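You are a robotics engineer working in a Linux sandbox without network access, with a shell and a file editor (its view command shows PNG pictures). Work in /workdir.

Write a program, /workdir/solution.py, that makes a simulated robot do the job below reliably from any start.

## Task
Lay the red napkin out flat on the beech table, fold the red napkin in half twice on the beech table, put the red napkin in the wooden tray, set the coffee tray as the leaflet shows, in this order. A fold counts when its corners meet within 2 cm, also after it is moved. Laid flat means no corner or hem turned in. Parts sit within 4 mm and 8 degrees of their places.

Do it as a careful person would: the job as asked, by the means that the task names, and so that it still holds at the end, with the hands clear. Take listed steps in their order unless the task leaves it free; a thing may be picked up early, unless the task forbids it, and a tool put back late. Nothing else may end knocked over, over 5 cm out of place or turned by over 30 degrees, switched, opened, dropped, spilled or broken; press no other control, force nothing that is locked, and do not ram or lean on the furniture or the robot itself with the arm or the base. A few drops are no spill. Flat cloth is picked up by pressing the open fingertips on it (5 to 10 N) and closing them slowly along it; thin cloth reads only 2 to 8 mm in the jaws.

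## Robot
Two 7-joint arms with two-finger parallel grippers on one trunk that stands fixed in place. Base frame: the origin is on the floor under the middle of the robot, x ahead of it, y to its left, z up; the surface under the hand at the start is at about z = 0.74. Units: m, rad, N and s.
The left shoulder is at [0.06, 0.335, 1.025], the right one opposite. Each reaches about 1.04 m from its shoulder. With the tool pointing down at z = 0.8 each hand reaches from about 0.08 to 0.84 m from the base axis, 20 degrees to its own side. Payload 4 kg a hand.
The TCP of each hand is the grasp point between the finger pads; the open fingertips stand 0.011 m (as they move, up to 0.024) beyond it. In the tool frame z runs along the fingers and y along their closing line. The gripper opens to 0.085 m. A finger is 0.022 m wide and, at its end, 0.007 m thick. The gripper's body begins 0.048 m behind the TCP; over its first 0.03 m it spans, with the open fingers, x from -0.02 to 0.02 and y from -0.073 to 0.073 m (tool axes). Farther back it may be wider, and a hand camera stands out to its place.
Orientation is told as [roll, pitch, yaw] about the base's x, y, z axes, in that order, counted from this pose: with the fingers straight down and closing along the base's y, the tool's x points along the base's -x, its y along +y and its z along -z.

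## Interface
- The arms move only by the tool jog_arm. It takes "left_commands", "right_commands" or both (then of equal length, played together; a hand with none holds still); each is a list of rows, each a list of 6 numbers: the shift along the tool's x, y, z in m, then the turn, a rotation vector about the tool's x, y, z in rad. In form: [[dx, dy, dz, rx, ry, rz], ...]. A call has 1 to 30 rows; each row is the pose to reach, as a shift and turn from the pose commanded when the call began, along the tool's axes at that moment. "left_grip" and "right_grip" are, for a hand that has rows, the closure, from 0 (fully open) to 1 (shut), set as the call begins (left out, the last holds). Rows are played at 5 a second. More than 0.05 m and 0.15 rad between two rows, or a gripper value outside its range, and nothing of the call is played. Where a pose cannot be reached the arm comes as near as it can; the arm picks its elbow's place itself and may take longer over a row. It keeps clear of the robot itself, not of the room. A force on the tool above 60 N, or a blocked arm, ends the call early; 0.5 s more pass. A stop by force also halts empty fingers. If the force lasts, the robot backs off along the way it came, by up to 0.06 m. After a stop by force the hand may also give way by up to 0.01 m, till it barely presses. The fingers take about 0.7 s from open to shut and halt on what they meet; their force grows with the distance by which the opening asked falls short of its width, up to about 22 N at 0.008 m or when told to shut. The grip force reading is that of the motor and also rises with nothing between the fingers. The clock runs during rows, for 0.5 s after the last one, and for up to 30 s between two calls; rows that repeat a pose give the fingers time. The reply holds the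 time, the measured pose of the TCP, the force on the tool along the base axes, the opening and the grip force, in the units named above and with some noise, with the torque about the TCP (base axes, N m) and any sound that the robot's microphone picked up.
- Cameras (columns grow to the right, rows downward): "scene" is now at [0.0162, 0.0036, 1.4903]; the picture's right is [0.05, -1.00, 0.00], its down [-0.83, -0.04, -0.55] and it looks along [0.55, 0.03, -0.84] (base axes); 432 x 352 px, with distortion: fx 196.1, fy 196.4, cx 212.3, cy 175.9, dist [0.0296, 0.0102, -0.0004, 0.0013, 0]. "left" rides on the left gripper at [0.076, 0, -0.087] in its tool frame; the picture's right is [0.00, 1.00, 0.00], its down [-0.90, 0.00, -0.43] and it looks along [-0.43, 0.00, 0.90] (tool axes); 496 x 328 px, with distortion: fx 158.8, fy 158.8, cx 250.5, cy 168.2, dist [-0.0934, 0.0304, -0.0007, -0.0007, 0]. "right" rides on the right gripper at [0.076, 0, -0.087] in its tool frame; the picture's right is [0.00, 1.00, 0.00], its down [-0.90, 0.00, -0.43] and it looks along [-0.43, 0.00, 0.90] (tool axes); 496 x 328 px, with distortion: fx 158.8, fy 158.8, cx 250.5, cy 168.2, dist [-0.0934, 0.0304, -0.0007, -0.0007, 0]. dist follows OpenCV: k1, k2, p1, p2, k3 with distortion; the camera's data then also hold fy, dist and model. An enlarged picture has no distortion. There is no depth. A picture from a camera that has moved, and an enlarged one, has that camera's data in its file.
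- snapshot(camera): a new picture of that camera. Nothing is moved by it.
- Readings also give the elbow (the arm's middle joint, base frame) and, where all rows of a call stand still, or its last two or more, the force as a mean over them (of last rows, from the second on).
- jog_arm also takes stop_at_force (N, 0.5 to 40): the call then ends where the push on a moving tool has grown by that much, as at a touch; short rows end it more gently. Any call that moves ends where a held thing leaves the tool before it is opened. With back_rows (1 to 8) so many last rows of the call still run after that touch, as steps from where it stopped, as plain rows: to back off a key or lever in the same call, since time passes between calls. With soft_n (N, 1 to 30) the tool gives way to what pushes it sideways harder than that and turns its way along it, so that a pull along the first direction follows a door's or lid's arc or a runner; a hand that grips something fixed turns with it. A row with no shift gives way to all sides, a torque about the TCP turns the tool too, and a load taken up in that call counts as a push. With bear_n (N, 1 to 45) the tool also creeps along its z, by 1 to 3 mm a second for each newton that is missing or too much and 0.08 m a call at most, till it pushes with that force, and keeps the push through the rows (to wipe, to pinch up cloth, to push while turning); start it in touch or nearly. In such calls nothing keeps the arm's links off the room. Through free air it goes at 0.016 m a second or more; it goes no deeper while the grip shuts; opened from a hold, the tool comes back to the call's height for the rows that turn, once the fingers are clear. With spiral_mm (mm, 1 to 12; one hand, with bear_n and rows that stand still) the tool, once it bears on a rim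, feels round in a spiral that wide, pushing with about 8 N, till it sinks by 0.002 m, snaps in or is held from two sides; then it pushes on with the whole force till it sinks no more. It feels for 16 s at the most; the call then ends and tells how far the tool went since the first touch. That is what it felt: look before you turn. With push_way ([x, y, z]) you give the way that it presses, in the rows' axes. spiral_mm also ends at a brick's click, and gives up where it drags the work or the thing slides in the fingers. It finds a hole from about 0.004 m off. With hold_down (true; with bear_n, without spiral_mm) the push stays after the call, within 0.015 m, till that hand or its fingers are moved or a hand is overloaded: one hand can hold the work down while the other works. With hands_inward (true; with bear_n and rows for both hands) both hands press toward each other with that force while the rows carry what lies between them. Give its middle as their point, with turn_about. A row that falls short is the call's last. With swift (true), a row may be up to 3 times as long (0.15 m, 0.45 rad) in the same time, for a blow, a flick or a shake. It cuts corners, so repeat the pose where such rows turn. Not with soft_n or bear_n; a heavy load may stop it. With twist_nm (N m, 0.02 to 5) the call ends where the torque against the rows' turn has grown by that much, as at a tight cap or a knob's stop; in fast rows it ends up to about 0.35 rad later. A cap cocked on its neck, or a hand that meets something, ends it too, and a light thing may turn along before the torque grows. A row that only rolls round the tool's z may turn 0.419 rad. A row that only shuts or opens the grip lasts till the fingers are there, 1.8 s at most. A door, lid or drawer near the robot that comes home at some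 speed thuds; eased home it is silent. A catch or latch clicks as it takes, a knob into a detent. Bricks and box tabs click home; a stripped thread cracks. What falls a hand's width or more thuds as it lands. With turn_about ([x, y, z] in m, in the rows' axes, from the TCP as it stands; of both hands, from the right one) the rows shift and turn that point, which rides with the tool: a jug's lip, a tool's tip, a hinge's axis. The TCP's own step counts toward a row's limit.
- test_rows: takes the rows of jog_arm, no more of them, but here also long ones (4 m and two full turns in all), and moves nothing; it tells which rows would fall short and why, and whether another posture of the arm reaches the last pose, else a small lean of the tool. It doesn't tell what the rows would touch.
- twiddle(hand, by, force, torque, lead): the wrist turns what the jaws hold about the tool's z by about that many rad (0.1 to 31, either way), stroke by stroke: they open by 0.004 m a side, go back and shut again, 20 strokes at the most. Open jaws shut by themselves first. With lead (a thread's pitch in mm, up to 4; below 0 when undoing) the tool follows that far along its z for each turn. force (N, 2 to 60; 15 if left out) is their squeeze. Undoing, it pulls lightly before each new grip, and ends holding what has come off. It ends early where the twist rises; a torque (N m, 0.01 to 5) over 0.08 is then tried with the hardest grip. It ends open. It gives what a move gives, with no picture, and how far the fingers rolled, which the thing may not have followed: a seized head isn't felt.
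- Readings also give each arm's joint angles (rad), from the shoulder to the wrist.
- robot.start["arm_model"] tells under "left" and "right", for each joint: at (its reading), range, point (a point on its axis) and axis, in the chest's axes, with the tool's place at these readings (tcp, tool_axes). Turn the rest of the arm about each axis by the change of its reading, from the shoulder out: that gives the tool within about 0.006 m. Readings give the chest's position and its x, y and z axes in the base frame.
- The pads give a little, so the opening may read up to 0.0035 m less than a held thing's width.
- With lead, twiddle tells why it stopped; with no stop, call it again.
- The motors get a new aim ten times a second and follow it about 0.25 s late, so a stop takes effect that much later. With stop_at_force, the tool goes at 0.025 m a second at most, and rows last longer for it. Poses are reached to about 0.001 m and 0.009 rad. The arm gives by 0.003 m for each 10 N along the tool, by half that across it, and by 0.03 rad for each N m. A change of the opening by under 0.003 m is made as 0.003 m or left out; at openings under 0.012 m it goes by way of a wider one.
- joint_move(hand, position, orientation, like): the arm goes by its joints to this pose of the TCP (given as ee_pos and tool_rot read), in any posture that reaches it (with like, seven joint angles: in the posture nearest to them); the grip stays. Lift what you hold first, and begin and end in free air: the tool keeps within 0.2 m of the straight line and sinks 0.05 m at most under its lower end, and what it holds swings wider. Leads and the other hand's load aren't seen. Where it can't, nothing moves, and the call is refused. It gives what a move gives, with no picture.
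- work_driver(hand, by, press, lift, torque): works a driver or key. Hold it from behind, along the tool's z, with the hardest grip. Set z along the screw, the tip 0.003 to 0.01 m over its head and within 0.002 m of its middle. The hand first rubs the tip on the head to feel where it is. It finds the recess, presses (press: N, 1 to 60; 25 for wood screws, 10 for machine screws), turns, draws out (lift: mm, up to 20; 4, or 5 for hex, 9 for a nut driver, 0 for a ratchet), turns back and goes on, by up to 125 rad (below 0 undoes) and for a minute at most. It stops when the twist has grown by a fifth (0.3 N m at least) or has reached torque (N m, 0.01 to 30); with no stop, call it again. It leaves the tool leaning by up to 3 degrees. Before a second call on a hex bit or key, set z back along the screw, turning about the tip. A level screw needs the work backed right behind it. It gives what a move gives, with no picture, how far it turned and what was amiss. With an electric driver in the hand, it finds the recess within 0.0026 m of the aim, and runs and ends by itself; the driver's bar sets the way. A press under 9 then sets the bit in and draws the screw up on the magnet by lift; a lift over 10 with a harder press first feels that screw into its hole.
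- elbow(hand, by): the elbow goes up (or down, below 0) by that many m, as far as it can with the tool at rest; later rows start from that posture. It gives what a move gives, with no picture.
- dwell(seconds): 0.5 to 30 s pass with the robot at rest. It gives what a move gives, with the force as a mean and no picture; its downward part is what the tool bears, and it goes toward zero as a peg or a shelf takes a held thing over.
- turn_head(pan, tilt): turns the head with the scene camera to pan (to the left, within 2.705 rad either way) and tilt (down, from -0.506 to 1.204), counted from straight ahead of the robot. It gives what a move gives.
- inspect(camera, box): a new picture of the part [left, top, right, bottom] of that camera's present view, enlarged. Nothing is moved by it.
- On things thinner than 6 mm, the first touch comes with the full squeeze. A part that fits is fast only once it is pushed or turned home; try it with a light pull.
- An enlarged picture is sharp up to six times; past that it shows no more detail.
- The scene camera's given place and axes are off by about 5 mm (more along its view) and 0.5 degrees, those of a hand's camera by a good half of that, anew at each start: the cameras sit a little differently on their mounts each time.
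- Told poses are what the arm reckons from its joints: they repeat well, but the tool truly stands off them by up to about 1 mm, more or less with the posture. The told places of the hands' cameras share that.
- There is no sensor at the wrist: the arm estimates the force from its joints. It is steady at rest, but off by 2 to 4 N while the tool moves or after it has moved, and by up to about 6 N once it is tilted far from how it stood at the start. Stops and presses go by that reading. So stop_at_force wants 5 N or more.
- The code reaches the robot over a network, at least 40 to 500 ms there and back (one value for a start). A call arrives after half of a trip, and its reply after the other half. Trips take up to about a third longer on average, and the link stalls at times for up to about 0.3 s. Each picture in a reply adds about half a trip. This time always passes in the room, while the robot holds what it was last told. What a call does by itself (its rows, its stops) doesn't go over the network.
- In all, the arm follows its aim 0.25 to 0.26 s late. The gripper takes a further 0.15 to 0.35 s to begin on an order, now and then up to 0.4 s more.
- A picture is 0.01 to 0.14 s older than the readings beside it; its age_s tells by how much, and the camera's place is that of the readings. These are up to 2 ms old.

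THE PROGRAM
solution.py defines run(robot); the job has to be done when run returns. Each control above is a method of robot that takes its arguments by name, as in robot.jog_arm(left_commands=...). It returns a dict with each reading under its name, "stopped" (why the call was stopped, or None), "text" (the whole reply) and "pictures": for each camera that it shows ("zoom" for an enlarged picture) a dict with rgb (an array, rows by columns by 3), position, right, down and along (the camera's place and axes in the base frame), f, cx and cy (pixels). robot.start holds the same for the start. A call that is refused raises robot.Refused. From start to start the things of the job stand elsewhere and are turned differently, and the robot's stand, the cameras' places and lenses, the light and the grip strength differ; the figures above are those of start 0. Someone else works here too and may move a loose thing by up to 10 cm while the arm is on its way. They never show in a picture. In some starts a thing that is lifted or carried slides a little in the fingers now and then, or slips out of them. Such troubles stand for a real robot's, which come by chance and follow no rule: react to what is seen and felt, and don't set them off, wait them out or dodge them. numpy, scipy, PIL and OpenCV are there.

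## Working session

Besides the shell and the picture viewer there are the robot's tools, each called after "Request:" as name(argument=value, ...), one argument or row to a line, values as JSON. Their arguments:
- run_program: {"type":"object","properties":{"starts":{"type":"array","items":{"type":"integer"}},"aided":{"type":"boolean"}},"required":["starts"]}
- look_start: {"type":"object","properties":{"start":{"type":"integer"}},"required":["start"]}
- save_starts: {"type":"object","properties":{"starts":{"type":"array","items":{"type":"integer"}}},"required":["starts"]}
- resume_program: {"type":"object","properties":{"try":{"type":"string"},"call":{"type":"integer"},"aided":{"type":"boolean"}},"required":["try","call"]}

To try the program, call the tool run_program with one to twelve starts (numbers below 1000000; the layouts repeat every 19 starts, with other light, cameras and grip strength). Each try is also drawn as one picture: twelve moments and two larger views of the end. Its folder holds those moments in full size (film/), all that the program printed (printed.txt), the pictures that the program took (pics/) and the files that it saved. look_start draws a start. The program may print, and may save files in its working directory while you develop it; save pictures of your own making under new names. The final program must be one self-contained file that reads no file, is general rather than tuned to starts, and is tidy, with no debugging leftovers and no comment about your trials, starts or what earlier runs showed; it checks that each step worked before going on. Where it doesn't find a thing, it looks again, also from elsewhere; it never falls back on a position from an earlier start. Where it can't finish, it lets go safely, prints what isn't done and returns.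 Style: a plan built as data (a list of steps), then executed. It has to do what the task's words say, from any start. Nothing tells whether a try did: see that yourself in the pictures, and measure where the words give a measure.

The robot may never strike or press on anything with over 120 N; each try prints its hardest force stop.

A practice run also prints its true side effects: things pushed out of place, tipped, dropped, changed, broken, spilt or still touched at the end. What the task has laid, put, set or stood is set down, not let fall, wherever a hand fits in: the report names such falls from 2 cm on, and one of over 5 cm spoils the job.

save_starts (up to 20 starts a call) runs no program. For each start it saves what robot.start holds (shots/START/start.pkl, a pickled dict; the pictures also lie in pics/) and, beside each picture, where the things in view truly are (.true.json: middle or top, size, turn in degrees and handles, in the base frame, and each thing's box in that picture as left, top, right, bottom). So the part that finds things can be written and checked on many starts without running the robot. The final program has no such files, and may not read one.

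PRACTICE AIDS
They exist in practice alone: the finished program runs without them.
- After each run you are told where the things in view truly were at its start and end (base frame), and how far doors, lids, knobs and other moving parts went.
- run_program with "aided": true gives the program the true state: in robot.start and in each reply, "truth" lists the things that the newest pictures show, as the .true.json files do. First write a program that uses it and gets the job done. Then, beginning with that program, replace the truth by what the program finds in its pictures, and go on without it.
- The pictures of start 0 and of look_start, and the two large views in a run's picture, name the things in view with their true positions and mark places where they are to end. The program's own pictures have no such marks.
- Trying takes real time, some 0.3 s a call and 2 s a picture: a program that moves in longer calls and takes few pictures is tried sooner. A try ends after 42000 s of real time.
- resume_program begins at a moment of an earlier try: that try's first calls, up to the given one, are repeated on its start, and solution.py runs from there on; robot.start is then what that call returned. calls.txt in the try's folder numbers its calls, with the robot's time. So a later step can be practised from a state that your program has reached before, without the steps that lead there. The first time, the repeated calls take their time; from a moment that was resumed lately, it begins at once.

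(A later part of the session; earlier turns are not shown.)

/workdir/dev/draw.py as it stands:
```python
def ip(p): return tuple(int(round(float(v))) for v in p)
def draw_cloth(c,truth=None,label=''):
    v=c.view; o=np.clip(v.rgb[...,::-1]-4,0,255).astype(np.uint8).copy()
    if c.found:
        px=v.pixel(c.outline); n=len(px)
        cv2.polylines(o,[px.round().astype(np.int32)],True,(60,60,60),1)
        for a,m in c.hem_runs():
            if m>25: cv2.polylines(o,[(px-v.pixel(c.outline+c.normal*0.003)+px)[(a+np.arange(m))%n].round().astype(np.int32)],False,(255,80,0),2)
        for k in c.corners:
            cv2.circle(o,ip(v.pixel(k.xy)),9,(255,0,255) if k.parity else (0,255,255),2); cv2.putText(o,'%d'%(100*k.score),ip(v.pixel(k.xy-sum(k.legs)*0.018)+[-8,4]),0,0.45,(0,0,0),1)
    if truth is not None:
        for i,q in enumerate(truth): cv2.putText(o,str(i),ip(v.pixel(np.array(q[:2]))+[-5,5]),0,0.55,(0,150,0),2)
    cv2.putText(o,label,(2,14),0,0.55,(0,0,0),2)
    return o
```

```bash
cd /workdir; cat src/40_handling.py src/42_flatten.py
```

```text
# ---------------------------------------------------------------- handling the napkin

SHUT_TIP = fingertip(0.0)
TRAY_FLOOR_Z = 0.745
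HELD_GAP = 0.001         # the jaws read less than this when they are empty
RIDGE_INSET = 0.016      # from a hem to a pinch whose ridge runs away from that hem
RIDGE_OFFSET = 0.0255    # from a hem to a pinch whose ridge runs along that hem

# Discs that cover a hand seen from above: how far ahead of the TCP, how far aside, and the radius.
HAND_DISCS = np.array([(0, 0, 0.055), (-0.075, 0, 0.035), (0, 0.05, 0.022), (0, -0.05, 0.022)])


class Pinch:
    """A place to take the napkin by, and the heading of the ridge that the jaws raise there."""

    def __init__(self, spot, ridge, opening, lean=(0.0, 0.0)):
        self.spot, self.ridge, self.opening, self.lean = spot, ridge, opening, lean

    def tool(self, hand, height):
        """The pose with the open fingertips this high over the place."""
        z = TABLE_Z + height + fingertip(self.opening) - SHUT_TIP
        return within_reach(hand, fingertips_at(self.spot, z, self.ridge, self.lean))


def fingertips_at(xy, z, yaw, lean=(0.0, 0.0)):
    """The pose that brings the shut fingertips here, with the hand leaning over by this vector of angles."""
    ahead, aside = turned(lean, -yaw)
    tool = pose(xy, z, yaw, ahead, -aside)
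    tool[:3] -= SHUT_TIP * axes_of(tool)[:, 2]
    return tool


def within_reach(hand, tool):
    """The pose, leaned about its fingertips if the arm's reach asks for it."""
    leaned = leaned_into_reach(hand, tool)
    leaned[:3] += SHUT_TIP * (axes_of(tool)[:, 2] - axes_of(leaned)[:, 2])
    leaned[2] += 0.011 * abs(leaned[4] - tool[4])
    return leaned


def hand_discs(tool):
    return tool[:2] + turned(HAND_DISCS[:, :2], tool[5])


def awkwardness(room, hand, tool):
    """How ill a pose near the table suits an arm, and how near it comes to the leaflet."""
    x, y = hand_discs(tool).T
    return (3 * (not yaw_allowed(hand, tool)) + 60 * beyond_reach(hand, tool) + abs(tool[4])
            + 60 * max((x + HAND_DISCS[:, 2] - room.back(y)).max() - 0.015, 0))


def crowding(first, second):
    """By how much the two hands or their wrists would overlap."""
    radii = HAND_DISCS[:, 2]
    overlap = radii[:, None] + radii - length(hand_discs(first)[:, None] - hand_discs(second))
    return max(overlap.max(), 0.125 - length(wrist_of(first) - wrist_of(second)), 0)


def level_corners(low, high):
    return at_height([low, high, (low[0], high[1]), (high[0], low[1])], TABLE_Z)


def see_cloth(job, picture, low, high, in_tray=False):
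    """What a picture shows of the napkin, either on the bare table or inside the wooden tray."""
    room, view = job.room, TopView(picture, low, high, z=(TRAY_FLOOR_Z if in_tray else TABLE_Z) + 0.002)
    if in_tray:
        return Cloth(view, room.things["wooden tray"].outside_by(view.xy) < -0.008, tint_play=0.05)
    allowed = room.on_table(view.xy, -0.008) & (room.clearance(view.xy) > 0.004)
    return Cloth(view, allowed & (view.xy[..., 0] < room.back(view.xy[..., 1]) - 0.006))


def look_into_tray(job):
    tray = look_at_wooden_tray(job)
    picture = job.rig.enlarge("left", at_height(tray.corners(), TRAY_FLOOR_Z))
    return see_cloth(job, picture, tray.centre - 0.2, tray.centre + 0.2, in_tray=True)


def look_at_napkin(job):
    """The napkin as it lies between the trays, else anywhere on the table, else in the wooden tray."""
    room = job.room
    job.park()
    right, left = room.free_sides()
    for margin in (0.02, 0.3):
        low = (room.front - 0.02, right - margin)
        high = (max(room.back(right), room.back(left)), left + margin)
        cloth = see_cloth(job, job.rig.enlarge("scene", level_corners(low, high)), low, high)
        if cloth.found and cloth.area > 0.005:
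            return cloth
    cloth = look_into_tray(job)
    if not cloth.found:
        raise StepFailed("the napkin is not to be seen")
    return cloth


def follow(job, waypoints, **options):
    """Lead the hands through these sets of poses, also if the cloth leaves one of them on the way."""
    return job.rig.move({hand: [tools[hand] for tools in waypoints] for hand in waypoints[0]}, go_on=True, **options)


def holding(job, hands):
    return [hand for hand in hands if job.rig.gap(hand) > HELD_GAP]


def approach(job, cloth, pinches, least=0.65):
    """Hover over the pinches and correct them by the hands' own cameras.

    Tells whether the napkin is still there, which it is if it looks at least so much alike.
    """
    rig = job.rig
    hover = {hand: pinch.tool(hand, 0.105) for hand, pinch in pinches.items()}
    rig.dash({hand: [pose(0.7 * rig.aim[hand][:2] + 0.3 * tool[:2], 0.97, tool[5]), shifted(tool, 0.03), tool]
              for hand, tool in hover.items()}, {hand: pinch.opening for hand, pinch in pinches.items()})
    for hand, pinch in pinches.items():
        if length(rig.aim[hand][:3] - hover[hand][:3]) > 0.01:
            return False
        shift, likeness = cloth.shift_to(TopView(rig.snapshot(hand), pinch.spot - 0.07, pinch.spot + 0.07), pinch.spot)
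        if likeness < least - 0.2 * job.misses:
            return False
        if likeness > 0.55:
            pinch.spot = pinch.spot + shift
    return True


def slack_for(pinches):
    """How far each hand goes toward the other before closing, so that the jaws need not stretch the cloth."""
    if len(pinches) == 1:
        return dict.fromkeys(pinches, np.zeros(2))
    line = direction(pinches["left"].spot - pinches["right"].spot)
    return {hand: -SIDE[hand] * line * pinch.opening / 2 * abs(line @ unit(pinch.ridge + np.pi / 2))
            for hand, pinch in pinches.items()}


def press_and_close(job, pinches):
    rig, slack = job.rig, slack_for(pinches)
    rig.move({hand: pinch.tool(hand, 0.005) for hand, pinch in pinches.items()}, speed=0.14)
    rig.move({hand: [rig.aim[hand]] * 3 + [shifted(rig.aim[hand], xy=slack[hand])] for hand in pinches},
             speed=0.04, bear_n=7)
    rig.stay(pinches, gap=0.0, rows=4, bear_n=7)


def take(job, cloth, pinches, least=0.65):
    """Pinch the napkin at these places. Tells whether every hand holds it; if not, none is left on it."""
    if approach(job, cloth, pinches, least):
        press_and_close(job, pinches)
        if len(holding(job, pinches)) == len(pinches):
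            job.misses = 0
            return True
        let_go(job, {hand: pinch.opening for hand, pinch in pinches.items()},
               {hand: -slack for hand, slack in slack_for(pinches).items()})
    job.misses += 1
    return False


def let_go(job, openings, sweeps):
    """Open the fingers while they rest on the cloth and sweep it, which smooths the pinched ridge out again."""
    rig = job.rig
    rig.stay(openings, rows=2, bear_n=4)
    rig.move({hand: shifted(rig.aim[hand], xy=sweeps[hand]) for hand in openings}, openings,
             speed=0.04, rest=2, go_on=True, bear_n=4)
    rig.move({hand: shifted(rig.aim[hand], 0.06) for hand in openings}, speed=0.15, go_on=True)


# ---------------------------------------------------------------- laying the napkin flat

HANG_Z = 1.075           # of the fingertips, with the napkin hanging clear of the table
TUCK = 0.010             # an outline that falls this far short of a corner has that corner turned in
SPREADS = 30


class Hold(Pinch):
    """A pinch on the outline, with the way from there into the cloth, the hems it lies on and the corner it is."""

    def __init__(self, spot, ridge, opening, inward, worth, hems=(), corner=None):
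        super().__init__(spot, ridge, opening)
        self.inward, self.worth, self.hems, self.corner = direction(inward), worth, set(hems) - {-1}, corner

    def with_yaw(self, yaw):
        hold = copy.copy(self)
        hold.ridge = yaw
        return hold


def corner_holds(corner, wider, hems=()):
    return [Hold(corner.xy + RIDGE_INSET * along + (RIDGE_OFFSET + wider / 2) * across, heading(along), 0.04 + wider,
                 along + across, 2 * corner.score - 0.7, hems, corner) for along, across in (corner.legs, corner.legs[::-1])]


def holds_on(job, cloth):
    """The places at which the napkin can be taken. Each miss makes the jaws open wider."""
    room, outline, normal, count = job.room, cloth.outline, cloth.normal, len(cloth.outline)
    wider = 0.008 * min(job.misses, 2)
    hem_at = np.full(count, -1)
    for number, (first, size) in enumerate(cloth.hem_runs()):
        hem_at[(first + np.arange(size)) % count] = number if size > 30 else -1
    holds = [hold for corner in cloth.corners
             for hold in corner_holds(corner, wider, hem_at[[corner.index - 5, (corner.index + 5) % count]])]
    inward = np.roll(outline, 22, axis=0) + np.roll(outline, -22, axis=0) - 2 * outline
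    sharpness = np.sum(inward * normal, axis=1) / 0.044
    tips = (sharpness == ndimage.maximum_filter1d(sharpness, 25, mode="wrap")) & (sharpness > 0.4)
    inward = inward * (sharpness > 0)[:, None] + 0.01 * normal
    spots = outline + 0.025 * inward / length(inward)[:, None]
    weave = cloth.weave_at(spots)
    for i in np.flatnonzero((tips | (np.arange(count) % 14 == 0)) & ~cloth.cut):
        if any(length(corner.xy - outline[i]) < 0.04 for corner in cloth.corners):
            continue
        if hem_at[i] >= 0 and sharpness[i] < 0.2:
            holds.append(Hold(outline[i] + RIDGE_INSET * normal[i], heading(normal[i]), 0.05 + wider, normal[i], 0.45,
                              [hem_at[i]]))
        else:
            holds += [Hold(spots[i], weave[i] + quarter, 0.05 + wider, inward[i], 0.7 * sharpness[i] * tips[i])
                      for quarter in (0, np.pi / 2)]

    def free(hold):
        fingers = hold.spot + np.outer((1, -1), unit(hold.ridge + np.pi / 2)) * (hold.opening / 2 + 0.004)
        off_rim = np.abs(room.things["wooden tray"].outside_by(fingers) + 0.005).min() > 0.02
        return (room.on_table(fingers, 0.008).all() and room.clearance(fingers, but="wooden tray").min() > 0.02
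                and off_rim and cloth.view.at(cloth.mask, hold.spot) > 0.5)

    return [hold for hold in holds if free(hold)]


def neighbouring_corners(first, second):
    return bool(first.corner and second.corner and first.corner.parity != second.corner.parity
                and min(first.corner.score, second.corner.score) > 0.77 and length(first.spot - second.spot) < 0.30)


def promise(first, second, last_hem):
    """How well the napkin is likely to open when it hangs from these two holds."""
    line = first.spot - second.spot
    span, worth = length(line), first.worth + second.worth
    if span < 0.15:
        return -np.inf
    worth += sum(0.4 * abs(unit(hold.ridge) @ line) / span for hold in (first, second) if hold.corner)
    if last_hem is not None and max(abs(hold.spot[0] - last_hem) for hold in (first, second)) < 0.065:
        worth -= 3
    if neighbouring_corners(first, second):
        return worth + 3
    if first.hems & second.hems:
        return worth + 0.2 + 7 * span
    return worth - 8 * max(span - 0.24, 0) - 2 * bool(first.corner and second.corner)


class Spread:
    """One go at spreading the napkin: lift it, pull it taut between the hands, and draw it over the table.

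    The hands lay it forward (way 1) or backward (way -1), whichever leaves the held hem leading, unless it is
    to be turned over.
    """

    def __init__(self, job, holds, turn_over=False):
        self.job, self.y, self.turn_over = job, job.strip_middle(), turn_over
        room = job.room
        far = min(room.back(self.y + 0.17), room.back(self.y - 0.17))
        self.turn, self.way, self.span, self.widest, self.by_hem = 0.0, 1, 0.0, 0.0, False
        if len(holds) == 2:
            left, right = holds["left"], holds["right"]
            line = left.spot - right.spot
            self.turn = wrap(np.pi / 2 - heading(line))
            self.span = length(line) - sum(length(slack) for slack in slack_for(holds).values())
            self.widest = min(0.35, 2 * min(abs(side - self.y) for side in room.free_sides()) - 0.13)
            self.by_hem = neighbouring_corners(left, right) or bool(left.hems & right.hems)
            if self.by_hem and not turn_over and turned(left.inward + right.inward, self.turn)[0] > 0:
                self.way = -1
            if neighbouring_corners(left, right):
                self.widest = NAPKIN - sum(RIDGE_INSET if abs(unit(hold.ridge) @ direction(line)) > 0.707
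                                           else RIDGE_OFFSET + hold.opening / 2 for hold in (left, right))
        self.end = min(far - 0.085, room.front + 0.305) if self.way > 0 else room.front + 0.075
        self.start = room.front + 0.03 if self.way > 0 else min(self.end + 0.33, far - 0.015)
        choices = [self._wrist_choices(hand, hold) for hand, hold in holds.items()]
        self.cost, best = min(((self._cost(choice), choice) for choice in itertools.product(*choices)),
                              key=lambda option: option[0])
        self.holds = {hand: hold for hand, (_, hold, _) in zip(holds, best)}
        self.last_yaws = {hand: yaw for hand, (_, _, yaw) in zip(holds, best)}

    def _wrist_choices(self, hand, hold):
        """The best ways to turn a wrist: what each costs, the hold with its yaw, and the yaw at the end."""
        room, choices = self.job.room, []
        middle = middle_yaw(hand, hold.spot)
        nearest = middle + wrap(hold.ridge - middle, np.pi)
        for yaw in (nearest, nearest - np.sign(nearest - middle) * np.pi):
            first = awkwardness(room, hand, hold.with_yaw(yaw).tool(hand, 0.0))
            below = np.floor((yaw + self.turn) / (np.pi / 2))
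            for last_yaw in np.pi / 2 * (below + np.arange(*((0, 2) if self.span else (-1, 3)))):
                last = fingertips_at((self.end, self.y + SIDE[hand] * self.span / 2), TABLE_Z, last_yaw)
                twist = abs(last_yaw - yaw - self.turn) * (1.5 if self.by_hem else 0.25)
                trailing = self.way * turned(hold.inward, last_yaw - yaw)[0] * (-1 if self.turn_over else 1)
                cost = first + awkwardness(room, hand, within_reach(hand, last)) + twist + 0.8 * max(trailing, 0)
                choices.append((cost + 0.02 * abs(SIDE[hand] * yaw - 1.6), hold.with_yaw(yaw), last_yaw))
        return choices

    def _cost(self, choice):
        cost = sum(part[0] for part in choice)
        if len(choice) == 1:
            return cost
        holds = {hand: hold for hand, (_, hold, _) in zip(HANDS, choice)}
        slack = slack_for(holds)
        down = [shifted(hold.tool(hand, 0.0), xy=slack[hand]) for hand, hold in holds.items()]
        pairs = [down, [shifted(tool, xy=0.2 * (PARKED[hand][:2] - tool[:2])) for hand, tool in zip(HANDS, down)],
                 [pose((0, SIDE[hand] * self.span / 2), 1, yaw) for hand, (_, _, yaw) in zip(HANDS, choice)]]
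        return (cost + 100 * max(crowding(*pair) for pair in pairs) + 4 * max(abs(self.turn) - 1.65, 0)
                + 0.08 * abs(self.turn) + 0.3 * (self.way < 0))

    def _poses(self, hands, middle, z, span, part=1.0):
        """The hands about this middle, with this part of their turn done."""
        line = unit(np.pi / 2 - (1 - part) * self.turn)
        yaws = {hand: (1 - part) * self.holds[hand].ridge + part * self.last_yaws[hand] for hand in hands}
        return {hand: within_reach(hand, fingertips_at(middle + SIDE[hand] * line * span / 2, z, yaws[hand]))
                for hand in hands}

    def _tips(self, hands):
        rig = self.job.rig
        tips = np.array([(rig.aim[hand][:3] + SHUT_TIP * axes_of(rig.aim[hand])[:, 2])[:2] for hand in hands])
        return tips.mean(axis=0), length(tips[0] - tips[-1])

    def run(self, cloth):
        """Tells whether all the hands held the napkin to the end."""
        job, rig = self.job, self.job.rig
        if not take(job, cloth, self.holds, least=0.1):
            return False
        hands = list(self.holds)
        taken, span = self._tips(hands)
        above = np.array([self.start, self.y])
        follow(job, [self._poses(hands, taken + part * (above - taken), z, span, part)
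                     for part, z in ((0, 0.80), (0.25, 0.90), (0.5, 0.98), (0.75, 1.04), (1, HANG_Z))])
        if len(holding(job, hands)) == 2 and self.widest > span + 0.004:
            taut = not rig.move(self._poses(hands, above, HANG_Z, self.widest), stop_at_force=5)
            span = self._tips(hands)[1] - 0.01 * taut
        held = holding(job, hands)
        if len(held) == 1 < len(hands):
            job.park(set(hands) - set(held))
            span = 0.0
        if held:
            self._lay(held, span)
        return held == hands

    def _lay(self, hands, span):
        """Lay the napkin down behind the hands: drawn over the table's front edge, or lowered toward the robot."""
        front, start, end, way = self.job.room.front, self.start, self.end, self.way
        if way > 0:
            behind = max(front - 0.045, 0.175)
            path = [(behind, 1.035), (behind, 0.915), (front + 0.11, 0.80)]
        else:
            path = [(start + part * (end - start), z) for part, z in ((0, 1.035), (0.2, 0.985), (0.5, 0.90), (0.8, 0.815))]
        path += [(end + 0.008 * way, 0.772), (end, TABLE_Z + 0.004)]
        follow(self.job, [self._poses(hands, np.array([x, self.y]), z, span) for x, z in path], speed=0.18)
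        sweeps = {}
        for hand in hands:
            outward, across = np.array([way, SIDE[hand] * (span > 0)]), unit(self.last_yaws[hand] + np.pi / 2)
            sweeps[hand] = outward * (0.015, 0.004) + across * (across @ outward) * self.holds[hand].opening / 2
        let_go(self.job, {hand: self.holds[hand].opening + 0.004 for hand in hands}, sweeps)


def plan_spread(job, cloth, last_hem, one_handed):
    """The most promising way to lift the napkin that also suits the arms."""
    holds = holds_on(job, cloth)
    if not holds:
        raise StepFailed("no part of the napkin lies free")
    for hold in holds:
        hold.worth += job.chance.normal(0, 0.06 + 0.15 * job.misses)
    pairs = [(promise(*pair, last_hem), pair) for pair in itertools.combinations(holds, 2) if not one_handed]
    best, best_value = None, -1.0
    for value, pair in sorted(pairs, key=lambda option: -option[0])[:80]:
        for left, right in (pair, pair[::-1]):
            if value > best_value and left.spot[1] > right.spot[1] - 0.06:
                spread = Spread(job, {"left": left, "right": right})
                if value - spread.cost > best_value and spread.cost < 2:
                    best, best_value = spread, value - spread.cost
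    if best:
        return best
    singles = sorted(holds, key=lambda hold: -hold.worth - 4 * length(hold.spot - cloth.middle))[:6]
    spreads = [(hold, Spread(job, {hand: hold})) for hold in singles for hand in HANDS]
    return min(spreads, key=lambda option: option[1].cost + 0.1 * singles.index(option[0]))[1]


def plan_turning_over(job, cloth):
    """A lay that turns the napkin over, so that its most blunted corner comes to lie near, with the tuck on top."""
    frame = cloth.frame()
    legs = [[direction(frame[(k + step) % 4] - frame[k]) for step in (1, -1)] for k in range(4)]
    holds = [corner_holds(Corner(frame[k], legs[k], (k, 0), 1.0, 0), 0.0) for k in range(4)]
    spreads = [Spread(job, {"left": left, "right": right}, turn_over=True)
               for k in range(4) if np.argmax(cloth.blunted()) not in (k, (k + 1) % 4)
               for left, right in itertools.product(holds[k], holds[(k + 1) % 4]) if left.spot[1] > right.spot[1] - 0.06]
    return min(spreads, key=lambda spread: spread.cost)


def stroke_corners(job, cloth, pairs, stretch):
    """Run the shut fingertips out over these pairs of corners, which turns them back out, and then pull them apart."""
    rig, frame = job.rig, cloth.frame()
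    for pair in pairs:
        corners = dict(zip(HANDS, frame[list(pair)]))
        outward = {hand: direction(corner - frame.mean(axis=0)) for hand, corner in corners.items()}
        ends = {hand: Pinch(corners[hand] - 0.014 * outward[hand], SIDE[hand] * np.pi / 2, 0.0) for hand in HANDS}
        if not approach(job, cloth, ends, least=0.4):
            job.misses += 1
            return
        job.misses = 0
        first, last = ({hand: shifted(end.tool(hand, 0.004), xy=-back * outward[hand]) for hand, end in ends.items()}
                       for back in (0.041, 0.0))
        follow(job, [{hand: shifted(tool, 0.025) for hand, tool in first.items()}])
        follow(job, [first, last], speed=0.06)
        if stretch:
            pull = np.clip((NAPKIN * np.sqrt(2) - length(corners["left"] - corners["right"])) / 2, 0, 0.015) + 0.004
            rig.move({hand: [last[hand]] * 3 + [shifted(last[hand], xy=pull * outward[hand])] for hand in HANDS},
                     speed=0.04, rest=1, bear_n=5)
        rig.move({hand: shifted(rig.aim[hand], 0.08) for hand in HANDS}, speed=0.15)


def is_whole_square(cloth, slack):
    """Whether the outline is the whole napkin, with no hem turned in."""
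    return (cloth.area > (0.965 - 3 * slack) * NAPKIN ** 2 and cloth.sides().min() > 0.282 - slack
            and cloth.bulge() < 0.012 + slack / 2 and cloth.hem.mean() > 0.8 - 2 * slack)


def flatten(job):
    """Spread the napkin again and again, each time by the best places that show, and smooth it, till it lies flat."""
    areas, last_hem, smoothed, eased = [], None, 0, 0.0
    for _ in range(SPREADS):
        cloth = look_at_napkin(job)
        if smoothed and is_whole_square(cloth, eased) and cloth.blunted().max() < TUCK + eased / 2:
            return
        if smoothed < 2 and is_whole_square(cloth, 0.012 if smoothed else 0.03):
            stroke_corners(job, cloth, [(0, 2), (1, 3)], stretch=True)
            smoothed, eased = smoothed + 1, min(eased + 0.002, 0.008)
            continue
        if smoothed and is_whole_square(cloth, 0.02) and cloth.blunted().max() > TUCK:
            spread = plan_turning_over(job, cloth)
        else:
            areas += [cloth.area] * (not job.misses)
            stuck = len(areas) > 3 and max(areas[-3:]) < 0.58 * NAPKIN ** 2
            spread = plan_spread(job, cloth, last_hem, one_handed=stuck or job.misses > 3)
        if len(spread.holds) == 1:
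            areas.clear()
        if spread.run(cloth):
            last_hem = spread.end if spread.by_hem else None
            if spread.turn_over:
                stroke_corners(job, look_at_napkin(job), [(1, 2)], stretch=False)
        smoothed = 0
    raise StepFailed("the napkin would not lie flat")
```

```bash
cd /workdir; cat src/45_fold.py; cat dev/w1.py dev/mk.sh dev/wrap.py dev/fl.py
```

```text
# ---------------------------------------------------------------- folding the napkin and putting it away

FORWARD = np.array([1.0, 0.0])
PAGE_DEPTH = 0.046       # from the hem to the fingertips that hold it for the second fold
PAGE_ASIDE = 0.005       # from that hem's middle toward the loose corners
PAGE_SHORT = 0.003       # the top layer is laid this much short, as the layer under it comes out longer
TOW_DEPTH = 0.056        # from the folded napkin's corner to the fingertips that tow it
OUTER_LAYER = 0.291      # the lengths of the top and the bottom layer together
TRIES = 4

# The fingertips' way in the second fold: how far past the crease as a part of their first distance from it, the
# height, and how far the hand leans ahead.
FOLD_ARC = [(-1.0, 0.775, 0.0), (-0.75, 0.812, 0.0), (-0.4, 0.832, 0.1), (0.0, 0.838, 0.25), (0.4, 0.828, 0.45),
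            (0.8, 0.795, 0.62), (1.05, 0.758, 0.82)]
PIN_DEPTH = 0.103        # from its hem to where the turned half is watched and then pinned
PIN_LEAN = 0.65
FINGER_THICKNESS = 0.007


def is_rectangle(cloth, size, slack):
    """Whether the outline is a rectangle of this depth and width."""
    return cloth.found and np.abs(cloth.sides() - np.tile(size, 2)).max() < slack and cloth.bulge() < slack


def shortfall(stripes_now, stripes_before):
    """How far the top layer's hem lies inside the outline, going by how far its stripes have moved in."""
    return wrap(stripes_now - stripes_before - 0.01, CHECK_PERIOD) + 0.01


def corner_spread(job, cloth, number):
    """How far apart the four loose corners lie, at this corner of the twice folded napkin's outline.

    The stripes tell the top one, the outline the one that stands out most, and the sides' lengths those hidden below.
    """
    corner, legs = cloth.frame_corner(number)
    top = shortfall(cloth.corner_stripes(number), job.top_stripes)
    near = cloth.outline[length(cloth.outline - corner) < 0.04]
    outermost = ((near - corner) @ legs.T).min(axis=0, initial=0.0)
    hem_side, crease_side = cloth.sides()[[number, number - 1]]
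    hidden = np.array([hem_side - NAPKIN / 2 - top[0], 2 * crease_side - top[1] - OUTER_LAYER])
    return length(np.ptp([top, outermost, np.maximum(hidden, 0)], axis=0))


def corners_meet(job, cloth, where):
    """Whether the napkin lies smoothly folded in four, with its loose corners together near this place."""
    return (is_rectangle(cloth, (NAPKIN / 2, NAPKIN / 2), 0.016) and min(map(cloth.evenness, range(4))) > 0.6
            and corner_spread(job, cloth, np.argmin(length(cloth.frame() - where))) < 0.017)


def side_middles(cloth):
    """The middles of a rectangular outline's left and right edges, and the direction from the right one to the left."""
    frame = cloth.frame()
    left, right = frame[:2].mean(axis=0), frame[2:].mean(axis=0)
    line = direction(left - right)
    return cloth.edge_towards(left, line), cloth.edge_towards(right, -line), line


def views_of(job, size):
    """The napkin as it shows at each try at taking it, for as long as it is a rectangle of this size."""
    for _ in range(TRIES):
        cloth = look_at_napkin(job)
        if not is_rectangle(cloth, size, 0.025):
            raise StepFailed("the napkin has lost its shape")
        yield cloth
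    raise StepFailed("the napkin could not be picked up")


def fold_once(job):
    """Lift the napkin by the middles of its side hems, so that it hangs folded, and draw it onto the table."""
    rig, front = job.rig, job.room.front
    y = min(job.strip_middle() + 0.03, job.room.free_sides()[1] - 0.19)
    for cloth in views_of(job, (NAPKIN, NAPKIN)):
        left, right, line = side_middles(cloth)
        pinches = {hand: Pinch(edge - SIDE[hand] * RIDGE_INSET * line, heading(line) - np.pi * (hand == "right"),
                               0.042 + 0.004 * job.misses) for hand, edge in zip(HANDS, (left, right))}
        if take(job, cloth, pinches):
            break
    job.top_stripes = cloth.corner_stripes(0)
    span = length(pinches["left"].spot - pinches["right"].spot)
    path = [{hand: fingertips_at(pinch.spot, 0.92, pinch.ridge) for hand, pinch in pinches.items()}]
    path += [{hand: fingertips_at((front + x, y + SIDE[hand] * span / 2), z, SIDE[hand] * np.pi / 2, 0.55 * FORWARD)
              for hand in HANDS} for x, z in ((0.0, 0.93), (-0.06, 0.92), (-0.06, 0.81), (0.06, 0.77), (0.225, 0.751))]
    follow(job, path, speed=0.15, rest=1)
    rig.stay(HANDS, gap=0.02, rows=2)
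    follow(job, [{hand: shifted(rig.aim[hand], up, ahead * FORWARD) for hand in HANDS}
                 for ahead, up in ((0.03, 0.0), (0.045, 0.07))], speed=0.1)
    if not is_rectangle(look_at_napkin(job), (NAPKIN / 2, NAPKIN), 0.017):
        raise StepFailed("the first fold is not true")


def scoop(job, hand, cloth, edge, outward, depth):
    """Take all layers at this point of an edge. Returns where the fingertips hold them, or None.

    One finger holds the layers down, this far in, while the other, on the table, pushes them all up against it.
    """
    rig, opening = job.rig, depth + 0.008
    pinch = Pinch(edge - (depth - opening / 2) * outward, across_yaw(hand, outward), opening, 0.05 * outward)
    if approach(job, cloth, {hand: pinch}):
        rig.move({hand: pinch.tool(hand, 0.005)}, speed=0.12)
        rig.stay([hand], rows=5, bear_n=8)
        for gap in opening * np.array([2, 1, 0]) / 3:
            rig.move({hand: shifted(rig.aim[hand], xy=-opening / 6 * outward)}, {hand: gap}, speed=0.02, bear_n=8)
        if holding(job, [hand]):
            job.misses = 0
            return pinch.spot - opening / 2 * outward
        let_go(job, {hand: opening}, {hand: opening / 2 * outward})
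    job.misses += 1
    return None


def across_yaw(hand, line):
    """The yaw at which a hand's jaws close along this line, which runs about sideways."""
    return SIDE[hand] * np.pi + wrap(heading(line) + np.pi / 2, np.pi)


def lead(job, hand, tools, **options):
    follow(job, [{hand: within_reach(hand, tool)} for tool in tools], **options)


def draw_page_home(job, hem, way, first_stripe):
    """Watch the turned half's stripes from above, and draw it on till its hem will come to lie on the hem below.

    Returns the middle of the hem below.
    """
    rig, forward = job.rig, turned(way, np.pi / 2)
    rig.dash({"left": pose(hem - 0.165 * way, 1.03, heading(-way))}, {"left": FULL_GAP})
    low, high = hem - (0.13, 0.06), hem + (0.13, 0.2)
    for look in range(2):
        cloth = see_cloth(job, rig.enlarge("left", level_corners(low, high)), low, high)
        if not cloth.found:
            break
        if look == 0:
            ends = [cloth.edge_towards(hem + aside * forward, way) for aside in (-0.064, 0.008, 0.021, 0.034, 0.047, 0.06)]
            hem = hem + way * np.clip(np.percentile((ends - hem) @ way, 25), -0.02, 0.02)
        short = shortfall(cloth.first_stripe(hem - PAGE_ASIDE * forward, -way, PIN_DEPTH), first_stripe) - PAGE_SHORT
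        if abs(short) < 0.003:
            break
        rig.move({"right": shifted(rig.aim["right"], xy=np.clip(short, -0.01, 0.02) * way)}, speed=0.05, rest=1, go_on=True)
    return hem


def fold_again(job):
    """Scoop up the folded strip's left end and turn it over like a page. The other hand pins it while the jaws let go."""
    rig = job.rig
    for cloth in views_of(job, (NAPKIN / 2, NAPKIN)):
        left, right, line = side_middles(cloth)
        way, nearer, radius = -line, turned(line, np.pi / 2), length(left - right) / 2 - PAGE_DEPTH
        tips = scoop(job, "right", cloth, cloth.edge_towards(left + PAGE_ASIDE * nearer, line), line, PAGE_DEPTH)
        if tips is not None:
            break
    lead(job, "right", [fingertips_at(tips + (1 + part) * radius * way, z, across_yaw("right", way), lean * way)
                        for part, z, lean in FOLD_ARC], speed=0.12, rest=1)
    hem = tips + (2 * radius + PAGE_DEPTH) * way - PAGE_ASIDE * nearer
    hem = draw_page_home(job, hem, way, cloth.first_stripe(left + PAGE_ASIDE * nearer, way, PIN_DEPTH))
    pin = fingertips_at(hem - PIN_DEPTH * way + PAGE_ASIDE * nearer, TABLE_Z + 0.002 + FINGER_THICKNESS * np.sin(PIN_LEAN),
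                        across_yaw("left", way), PIN_LEAN * line)
    rig.dash({"left": [shifted(pin, 0.16, 0.02 * line), shifted(pin, 0.055)]}, {"left": 0.0})
    lead(job, "left", [shifted(pin, 0.012)], speed=0.1)
    lead(job, "left", [pin], speed=0.025, rest=1)
    lean = FOLD_ARC[-1][2]
    for gap in (0.025, 0.05):
        rig.move({"right": shifted(rig.aim["right"], 0.0125 * np.sin(lean), -0.0125 * np.cos(lean) * way)}, {"right": gap},
                 speed=0.03, go_on=True)
    lead(job, "right", [shifted(rig.aim["right"], up, on * way) for up, on in ((0.003, 0.04), (0.06, 0.05))], speed=0.08)
    follow(job, [{hand: shifted(rig.aim[hand], 0.07) for hand in HANDS}], speed=0.1)
    if not corners_meet(job, look_at_napkin(job), hem + NAPKIN / 4 * nearer):
        raise StepFailed("the second fold is not true")


def put_away(job):
    """Scoop the folded napkin up by the corner where all its layers join, and tow it over the rim into the wooden tray."""
    rig, tray = job.rig, look_at_wooden_tray(job)
    for cloth in views_of(job, (NAPKIN / 2, NAPKIN / 2)):
        joined, _, loose, _ = cloth.frame()
        outward = direction(joined - loose)
        tips = scoop(job, "left", cloth, cloth.edge_towards(joined, outward), outward, TOW_DEPTH)
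        if tips is not None:
            break
    straight = heading(tray.centre - tips)
    way = unit(straight + np.clip(wrap(tray.yaw + np.pi / 4 - straight, np.pi / 2), -0.3, 0.3))
    end, yaw = tray.centre + (NAPKIN / np.sqrt(8) - TOW_DEPTH + 0.004) * way, across_yaw("left", way)
    path = [fingertips_at(tips + 0.03 * outward, 0.78, across_yaw("left", outward))]
    path += [fingertips_at(end - back * way, z, yaw)
             for back, z in ((0.24, 0.795), (0.1, 0.795), (0.04, 0.777), (0.0, TRAY_FLOOR_Z + 0.011))]
    lead(job, "left", path, speed=0.1, spin=0.5, rest=1)
    for gap in TOW_DEPTH * np.array([1, 2, 3]) / 3:
        rig.move({"left": shifted(rig.aim["left"], xy=TOW_DEPTH / 6 * way)}, {"left": gap}, speed=0.025, go_on=True)
    rig.move({"left": shifted(rig.aim["left"], 0.06)}, speed=0.12, go_on=True)
    if not corners_meet(job, look_into_tray(job), tray.centre - 0.1 * way):
        raise StepFailed("the napkin does not lie folded in the wooden tray")


import builtins as _b
_SHORT={'find the things on the table':'survey','make room for the napkin':'room','lay the napkin out flat':'flat','fold the napkin in half':'fold1','fold the napkin in half again':'fold2','put the napkin in the wooden tray':'tray','slide the wooden tray back to its place':'back'}
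def print(*a,**k):
    s=' '.join(map(str,a)); log('PRINT',s)
    m=re.match(r'(\d+) s, done: (.*)',s)
    if m:
        w=_SHORT.get(m[2]); n=TRUTH.get('red napkin')
        if w=='flat': LIMIT[0]=max(LIMIT[0],int(m[1])+130); _b.print('flat',m[1],n and n['lies_open'],end='; ')
        elif w=='fold1': _b.print(w,n and apart()[:2],end='; ')
        elif w in('fold2','tray'): _b.print(w,m[1],n and apart()[-1],end='; ')
        elif m[2].startswith('take the hands'): _b.print('end',m[1],end='; ')
    else:
        if 'could not' in s: LIMIT[0]=FLAT_LIMIT
        _b.print(s,**{'end':'; ',**k})
FLAT_LIMIT=400
def run(robot):
    job=Job(Spy(robot)); log('START',_time.time()); LIMIT[0]=FLAT_LIMIT
    cut=PLAN.index(RETURN_TRAY)
    try:
        work_through(job,PLAN[:cut])
    except TimeUp: print('time up')
    except Exception: log(_tb.format_exc()); print(_tb.format_exc()[-300:])
    log('MID',_time.time(),job.rig.reply['time'])
    try:
        job.park(); work_through(job,PLAN[cut:])
        stand_over(job,job.room.things['coffee tray'].centre,0.98); job.rig.snapshot('right'); verdict(); job.park()
    except Exception: log(_tb.format_exc()); print(_tb.format_exc()[-300:])
    log('END',_time.time())
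#!/bin/bash
# mk.sh experiment.py
cd /workdir; cat src/[1-8]*.py dev/wrap.py dev/wrapc.py dev/draw.py "$1" > solution.py; python3 -m py_compile solution.py && python3 -m pyflakes solution.py 2>/dev/null | grep -v redefinition | head


# ================================================================ development harness
import time as _time, pickle as _pickle, traceback as _tb
_LOG=open('log.txt','a')
import builtins as _b
def log(*a): _b.print(' '.join(map(str,a)).replace(', ',',').replace('-0.0,','0,').replace('0.0,','0,').replace('[0.','[.').replace(',0.',',.').replace('-0.','-.'),file=_LOG,flush=True)
def r3(v,n=3): return np.round(np.asarray(v,float),n).tolist()
TRUTH={}
class Spy:
    def __init__(s,robot):
        s.r=robot; s.Refused=robot.Refused; s.n=0; s.start=robot.start; s.note(s.start)
        if 'left_ee_pos' not in s.start: s.start=s.dwell(seconds=0.5)
    def note(s,o):
        for t in (o.get('truth') or []): TRUTH[t['name']]=t
    def __getattr__(s,name):
        f=getattr(s.r,name)
        def call(**k):
            t=_time.time(); o=f(**k); s.n+=1; s.note(o)
            if name in('snapshot','inspect'): log('#%d'%s.n,name,k.get('camera')); return o
            hs=[h for h in HANDS if h+'_commands' in k or k.get('hand')==h]
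            opts={a:b for a,b in k.items() if not a.endswith('commands') and a not in('like',)}
            log('#%d'%s.n,name[:4],len(k.get(hs[0]+'_commands',[])) if hs else '',{a:(round(b,2) if isinstance(b,float) else b) for a,b in opts.items()},'t',o.get('time'),o.get('stopped') or '',
                *['%s %s %s F%s gap %s q%s'%(h[0].upper(),r3(o[h+'_ee_pos']),r3(o[h+'_tool_rot'],2),r3(o[h+'_contact_force'],0),o[h+'_finger_gap'],r3(o[h+'_joint angles'],1)) for h in hs if h+'_ee_pos' in o])
            ex=[l for l in o['text'].split('\n') if l and not l.startswith(('left_','right_','time','chest','head','left joints','right joints'))]
            if ex: log('    ',ex)
            return o
        return call
def ip(p): return tuple(int(round(float(v))) for v in p)
_PIC=[0]; _LAST={}; LIMIT=[1e9]
class TimeUp(Exception): pass
def save_cloth(c,tag,pinches=()):
    n=TRUTH.get('red napkin'); o=draw_cloth(c,n and n['own_corners'],'%s %s'%(tag,n['lies_open'] if n else ''))
    for h,p in pinches:
        col=(0,255,0) if h=='left' else (255,255,0); a=unit(p.ridge); b=unit(p.ridge+np.pi/2)*p.opening/2
        for sg in(1,-1): cv2.line(o,ip(c.view.pixel(p.spot+sg*b-0.011*a)),ip(c.view.pixel(p.spot+sg*b+0.011*a)),col,3)
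    cv2.imwrite('top_%s.png'%tag,o)
def apart():
    C=np.array(TRUTH['red napkin']['own_corners']); return sorted(int(1000*length(a[:2]-b[:2])) for a,b in itertools.combinations(C,2))
def truth(tag):
    n=TRUTH.get('red napkin')
    if n: log('TRUE',tag,n['lies_open'],n['top_z'],n['own_corners'],apart())
def _describe(job,c,word):
    log(word,_LAST['tag'],'call',job.rig.robot.n,'t',job.rig.reply['time'],'area %.3f hem %.2f'%(c.area/NAPKIN**2,c.hem.mean()),'sides',r3(c.sides()),'bulge %.3f'%c.bulge(),'blunt',(1000*c.blunted()).round().astype(int).tolist(),'corners',[(r3(k.xy),round(k.score,2),k.parity) for k in c.corners])
    truth(_LAST['tag']); save_cloth(c,_LAST['tag'])
_look=look_at_napkin
def look_at_napkin(job):
    c=_look(job); _PIC[0]+=1; _LAST['tag']='%02d'%_PIC[0]
    _describe(job,c,'LOOK')
    if job.rig.reply['time']>LIMIT[0] or job.misses>7: raise TimeUp()
    return c
_approach=approach
def approach(job,cloth,pinches,least=0.65):
    log('TAKE',{h:(('corner' if getattr(p,'corner',None) else 'hem' if getattr(p,'hems',None) else 'fold'),r3(p.spot),round(np.degrees(p.ridge)),round(p.opening,3)) for h,p in pinches.items()})
    save_cloth(cloth,_LAST['tag'],pinches.items()); before={h:p.spot.copy() for h,p in pinches.items()}
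    o=_approach(job,cloth,pinches,least); log('NEAR',o,{h:r3(1000*(p.spot-before[h]),1) for h,p in pinches.items()}); return o
_shift_to=Cloth.shift_to
def shift_to(self,other,xy):
    o=_shift_to(self,other,xy); log('  like %.2f'%o[1]); return o
Cloth.shift_to=shift_to
_plan=plan_spread
def _say(s,t): log('PLAN n',len(s.holds),'by_hem',s.by_hem,'way',s.way,'turn %.2f span %.3f widest %.3f cost %.2f cpu %.1f'%(s.turn,s.span,s.widest,s.cost,_time.process_time()-t),'OVER'*s.turn_over); return s
def plan_spread(job,cloth,last_hem,one_handed):
    t=_time.process_time(); return _say(_plan(job,cloth,last_hem,one_handed),t)
_over=plan_turning_over
def plan_turning_over(job,cloth):
    t=_time.process_time(); return _say(_over(job,cloth),t)
_into=look_into_tray
def look_into_tray(job):
    c=_into(job); _PIC[0]+=1; _LAST['tag']='%02d'%_PIC[0]
    if c.found: _describe(job,c,'INTO')
    return c
_shortfall=shortfall
def shortfall(a,b):
    o=_shortfall(a,b); log('SHORT',r3(1000*o,1)); return o
_home=draw_page_home
def draw_page_home(job,*a):
    o=_home(job,*a); log('HEM',r3(a[0]),r3(o)); truth('page'); return o
PEEK=[0]
exec(open('/workdir/dev/t.py').read())
def overlay(P,part,size=300):
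    a=P.rgb[...,::-1].copy(); s=part.shape; eye=((P.position-part.foot)@part.axes)[None]
    pts=np.concatenate([s.circles[0]]+[c[0][0] for c in s.side_lines(eye)]); px=P.project(part.place(pts))
    lo=px.min(0); hi=px.max(0); c=(lo+hi)/2; r=0.9*(hi-lo).max(); k=size/(2*r)
    a=cv2.warpAffine(a,np.array([[k,0,size/2-k*c[0]],[0,k,size/2-k*c[1]]]),(size,size),flags=cv2.INTER_CUBIC)
    for p in (px-c)*k+size/2: cv2.circle(a,(int(p[0]),int(p[1])),1,(0,0,255),-1)
    return a
def say(p): return 'sc %.2f mid %s tilt %.0f head %.0f'%(p.score,p.place((0,0,p.shape.height/2)).round(4),np.degrees(p.tilt),np.degrees(heading(p.axes[:,2])))
if __name__=='__main__':
    d='/workdir/runs/033_start44'; pm=picmap(d); err=np.array(eval([l for l in open(d+'/log.txt') if l.startswith('GAUGE')][0].split()[1]))/1000
    pic=lambda n: loadpic(pm[n]).corrected(err); ims=[]
    for n in(233,235,239):
        t=time.process_time(); xy=np.array([.575,-.393])
        r=fallen_part_in(View(pic(n),0.8),at_height(xy+lattice(np.eye(2)*0.004,35),FLOOR_Z+0.0285),'cup'); print(say(r),time.process_time()-t)
        for blur in(1.2,2.5):
            p=r.fitted_freely([View(pic(k),blur) for k in(229,231)]); print('   ',blur,say(p),time.process_time()-t)
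        ims+=[overlay(pic(n),r),overlay(pic(229),p),overlay(pic(231),p)]
    grid(ims,3)
```

```bash
cd /workdir; cat dev/t.py dev/wrapc.py dev/su.py; python3 dev/fl.py
```

```text
import sys,json,glob,pickle,os,importlib.util,time
import numpy as np,cv2
def build(*parts):
    ns={}
    exec(compile(''.join(open(f).read() for f in sorted(glob.glob('/workdir/src/*.py'))),'sol','exec'),ns); return ns
globals().update(build())
def loadpic(path):
    p=json.load(open(path[:-4]+'.json')); p['rgb']=cv2.imread(path)[:,:,::-1].copy(); return Picture(p)
def grid(ims,cols,out='/tmp/m0.png',scale=1):
    H=max(i.shape[0] for i in ims);W=max(i.shape[1] for i in ims); rows=(len(ims)+cols-1)//cols
    M=np.zeros((rows*H,cols*W,3),np.uint8)
    for k,i in enumerate(ims):
        r,c=divmod(k,cols); M[r*H:r*H+i.shape[0],c*W:c*W+i.shape[1]]=i
    if scale!=1: M=cv2.resize(M,None,fx=scale,fy=scale,interpolation=cv2.INTER_AREA)
    cv2.imwrite(out,M)
exec(open('/workdir/dev/draw.py').read())
def picmap(d):
    """log call number -> picture file"""
    ns=[int(l.split()[0][1:]) for l in open(d+'/log.txt') if l.startswith('#') and l.split()[1] in('snapshot','inspect')]
    fs=[f for f in sorted(glob.glob(d+'/pics/*.png')) if not f.split('/')[-1].startswith('000')]
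    return dict(zip(ns,fs[-len(ns):] if len(fs)>len(ns) else fs))

# ---- coffee logging
FULL={'saucer':'coffee saucer','cup':'guest cup','tumbler':'small water tumbler','dish':'brass sweet dish','lid':'domed dish lid','bottle':'lemon cologne bottle'}
def true_foot(k):
    t=TRUTH.get(FULL[k])
    if not t: return None
    y=np.radians(t['yaw']); return np.r_[t['centre'][:2]-0.010*unit(y)*(k=="cup"),t['foot_top_z'][0]],y,t['tilt']
def vs_truth(p):
    t=true_foot(p.name); o='%s sc%.2f tilt%.0f'%(p.name,p.score,np.degrees(p.tilt))
    if t is None: return o+' at %s turn %.0f'%(r3(p.foot,4),np.degrees(p.turn))
    return o+' err%s turn%+.0f Ttilt%s'%(r3(1000*(p.foot-t[0]),1),np.degrees(wrap(p.turn-t[1])),t[2])
def true_tray():
    t=TRUTH.get('copper coffee tray'); return t and Box(t['centre'][:2],np.radians(t['yaw']),(0.25,0.15))
_QUIET=[0]
def _wrap(name,after):
    f=globals()[name]
    def g(*a,**k):
        o=f(*a,**k); after(o,*a); return o
    globals()[name]=g
_fitted=Part.fitted
def fitted(self,views,reach,free=2):
    o=_fitted(self,views,reach,free)
    if reach!=0.002: log('  fit',len(views),free,vs_truth(o))
    return o
Part.fitted=fitted
_marks=Part.with_marks_found
def marks(self,views):
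    o=_marks(self,views); log('  marks',o and vs_truth(o)); return o
Part.with_marks_found=marks
_wrap('look_over',lambda o,job,xy: log('OVER',r3(xy),[vs_truth(p) for p in o.values()]))
_wrap('look_closely',lambda o,job,r: log('CLOSE',r.name,o and vs_truth(o),o and 'goal off %s'%r3(1000*(o.foot-place_of(job,r.name).foot),1)))
_wrap('choose_grip',lambda o,job,p,g: log('GRIP',p.name,'yaw',round(np.degrees(o[0].yaw)),'pitch',r3(o[0].pitch),'twist',r3(o[1])))
_wrap('pick_up',lambda o,job,p,g: log('PICK',p.name,o,job.rig.gap('right')))
def _tray(job):
    b=job.room.things['coffee tray']; t=true_tray(); return t and (r3(1000*(b.centre-t.centre),1),round(np.degrees(b.yaw-t.yaw),1))
_wrap('gauge_camera',lambda o,job: log('GAUGE',r3(1000*job.rig.camera_error['right'],1),_tray(job)))
_wrap('track_coffee_tray',lambda o,job: log('TRACK',o,_tray(job)))
_wrap('ring_in',lambda o,P,xy,r,reach: log('  ring',r,None if o is None else r3(1000*(o-xy),1)))
def _sight(o,job,name):
    p=job.parts[name]; log('SIGHT',name,o,_tray(job)); 
    if IN_HAND:
        v=close_view(job,p); log('  inhand expected',vs_truth(p),'score there %.2f'%p.shape.match(p.foot[None],p.axes[None],[v])[0]); p.fitted([v],0.003,5)
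_wrap('sight_place',_sight)
IN_HAND=False
def verdict():
    t=true_tray()
    for k in FULL:
        f=true_foot(k)
        if f and t:
            ring=RINGS[SEATS.get(k,(k,))[0]][0]
            print(k,r3(1000*(t.local(f[0][:2])-ring),1),f[0][2],round(np.degrees(wrap(f[1]-t.yaw))),f[2],end='; ')
exec(open('/workdir/dev/t.py').read())
sys.path.insert(0,'/workdir/dev'); import ik as IK
G=Job.__init__.__globals__
FULL={'saucer':'coffee saucer','cup':'guest cup','tumbler':'small water tumbler','dish':'brass sweet dish','lid':'domed dish lid','bottle':'lemon cologne bottle'}
rng=np.random.default_rng(1); got={}
G['pick_up']=lambda job,part,grip: got.update(grip=grip) or True
G['carry']=lambda job,part,grip,pl: got.update(goal=pl[0]) or False
class FR:
    aim={'right':np.zeros(6)}
    def move(s,*a,**k): pass
for trial in range(int(sys.argv[1])):
    n=trial%19; T={t['name']:t for t in json.load(open('/workdir/shots/%d/pics/000_scene.true.json'%n))['things']}
    job=Job.__new__(Job); job.room=Room(loadpic('/workdir/shots/%d/pics/000_scene.png'%n)); job.rig=FR(); job.parts={}; job.chance=rng
    t=T['copper coffee tray']; job.room.things['coffee tray']=Box(t['centre'][:2],np.radians(t['yaw']),(0.25,0.15))
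    for k,v in FULL.items(): job.parts[k]=Part(k,np.r_[T[v]['centre'][:2],FLOOR_Z],upright(0))
    name=['cup','tumbler','bottle'][trial%3]
    for k in FULL:
        if k==name: break
        job.parts[k]=place_of(job,k)
    for _ in range(100):
        h=rng.uniform(0,6.28); ax=Rotation.from_euler('yz',(1.5,h)).as_matrix(); S=FALLEN[name]
        part=Part(name,job.parts[name].foot+[*(0.02*unit(h)+rng.normal(0,0.01,2)),S.radius],ax)
        if all(length(part.place((0,0,z))[:2]-(x,y))>r+S.radius for x,y,_,r in obstacles(job,name) for z in(0,0.03,S.height)): break
    t0=time.process_time(); stand_up(job,part); g=got['grip']; o=[]
    for tool in(g.tool(part),got['goal']):
        q,e=IK.ik('right',tool[:3],axes_of(tool),POSTURE,free7=False)
        o.append('%s yaw %4.0f pitch %4.0f strain %.1f q %s%s'%(tool[:3].round(2),np.degrees(tool[5]),np.degrees(tool[4]),strain(job,tool,hand_points(g.opening),obstacles(job,name)),q.round(1)[[3,4,5,6]],' XXX %.3f'%e if e>0.002 else ''))
    print(n,name[:3],*o,'%.0fs'%(time.process_time()-t0),sep=' | ')
sc 0.35 mid [ 0.535  -0.437   0.7725] tilt 86 head 180 2.0487037690000003
    1.2 sc 0.29 mid [ 0.5419 -0.4406  0.7593] tilt 80 head 177 3.381823979
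    2.5 sc 0.31 mid [ 0.5414 -0.446   0.7504] tilt 80 head 177 4.686627979
sc 0.45 mid [ 0.615  -0.413   0.7725] tilt 86 head -36 1.9721814690000006
    1.2 sc 0.50 mid [ 0.6152 -0.4138  0.7747] tilt 80 head -35 3.2290971290000003
    2.5 sc 0.48 mid [ 0.6203 -0.4182  0.7685] tilt 67 head -32 4.445016157
sc 0.43 mid [ 0.615  -0.413   0.7725] tilt 86 head -36 1.878780110000001
    1.2 sc 0.50 mid [ 0.6152 -0.4138  0.7747] tilt 80 head -35 3.1341307589999996
    2.5 sc 0.48 mid [ 0.6203 -0.4182  0.7685] tilt 67 head -32 4.261326579
```

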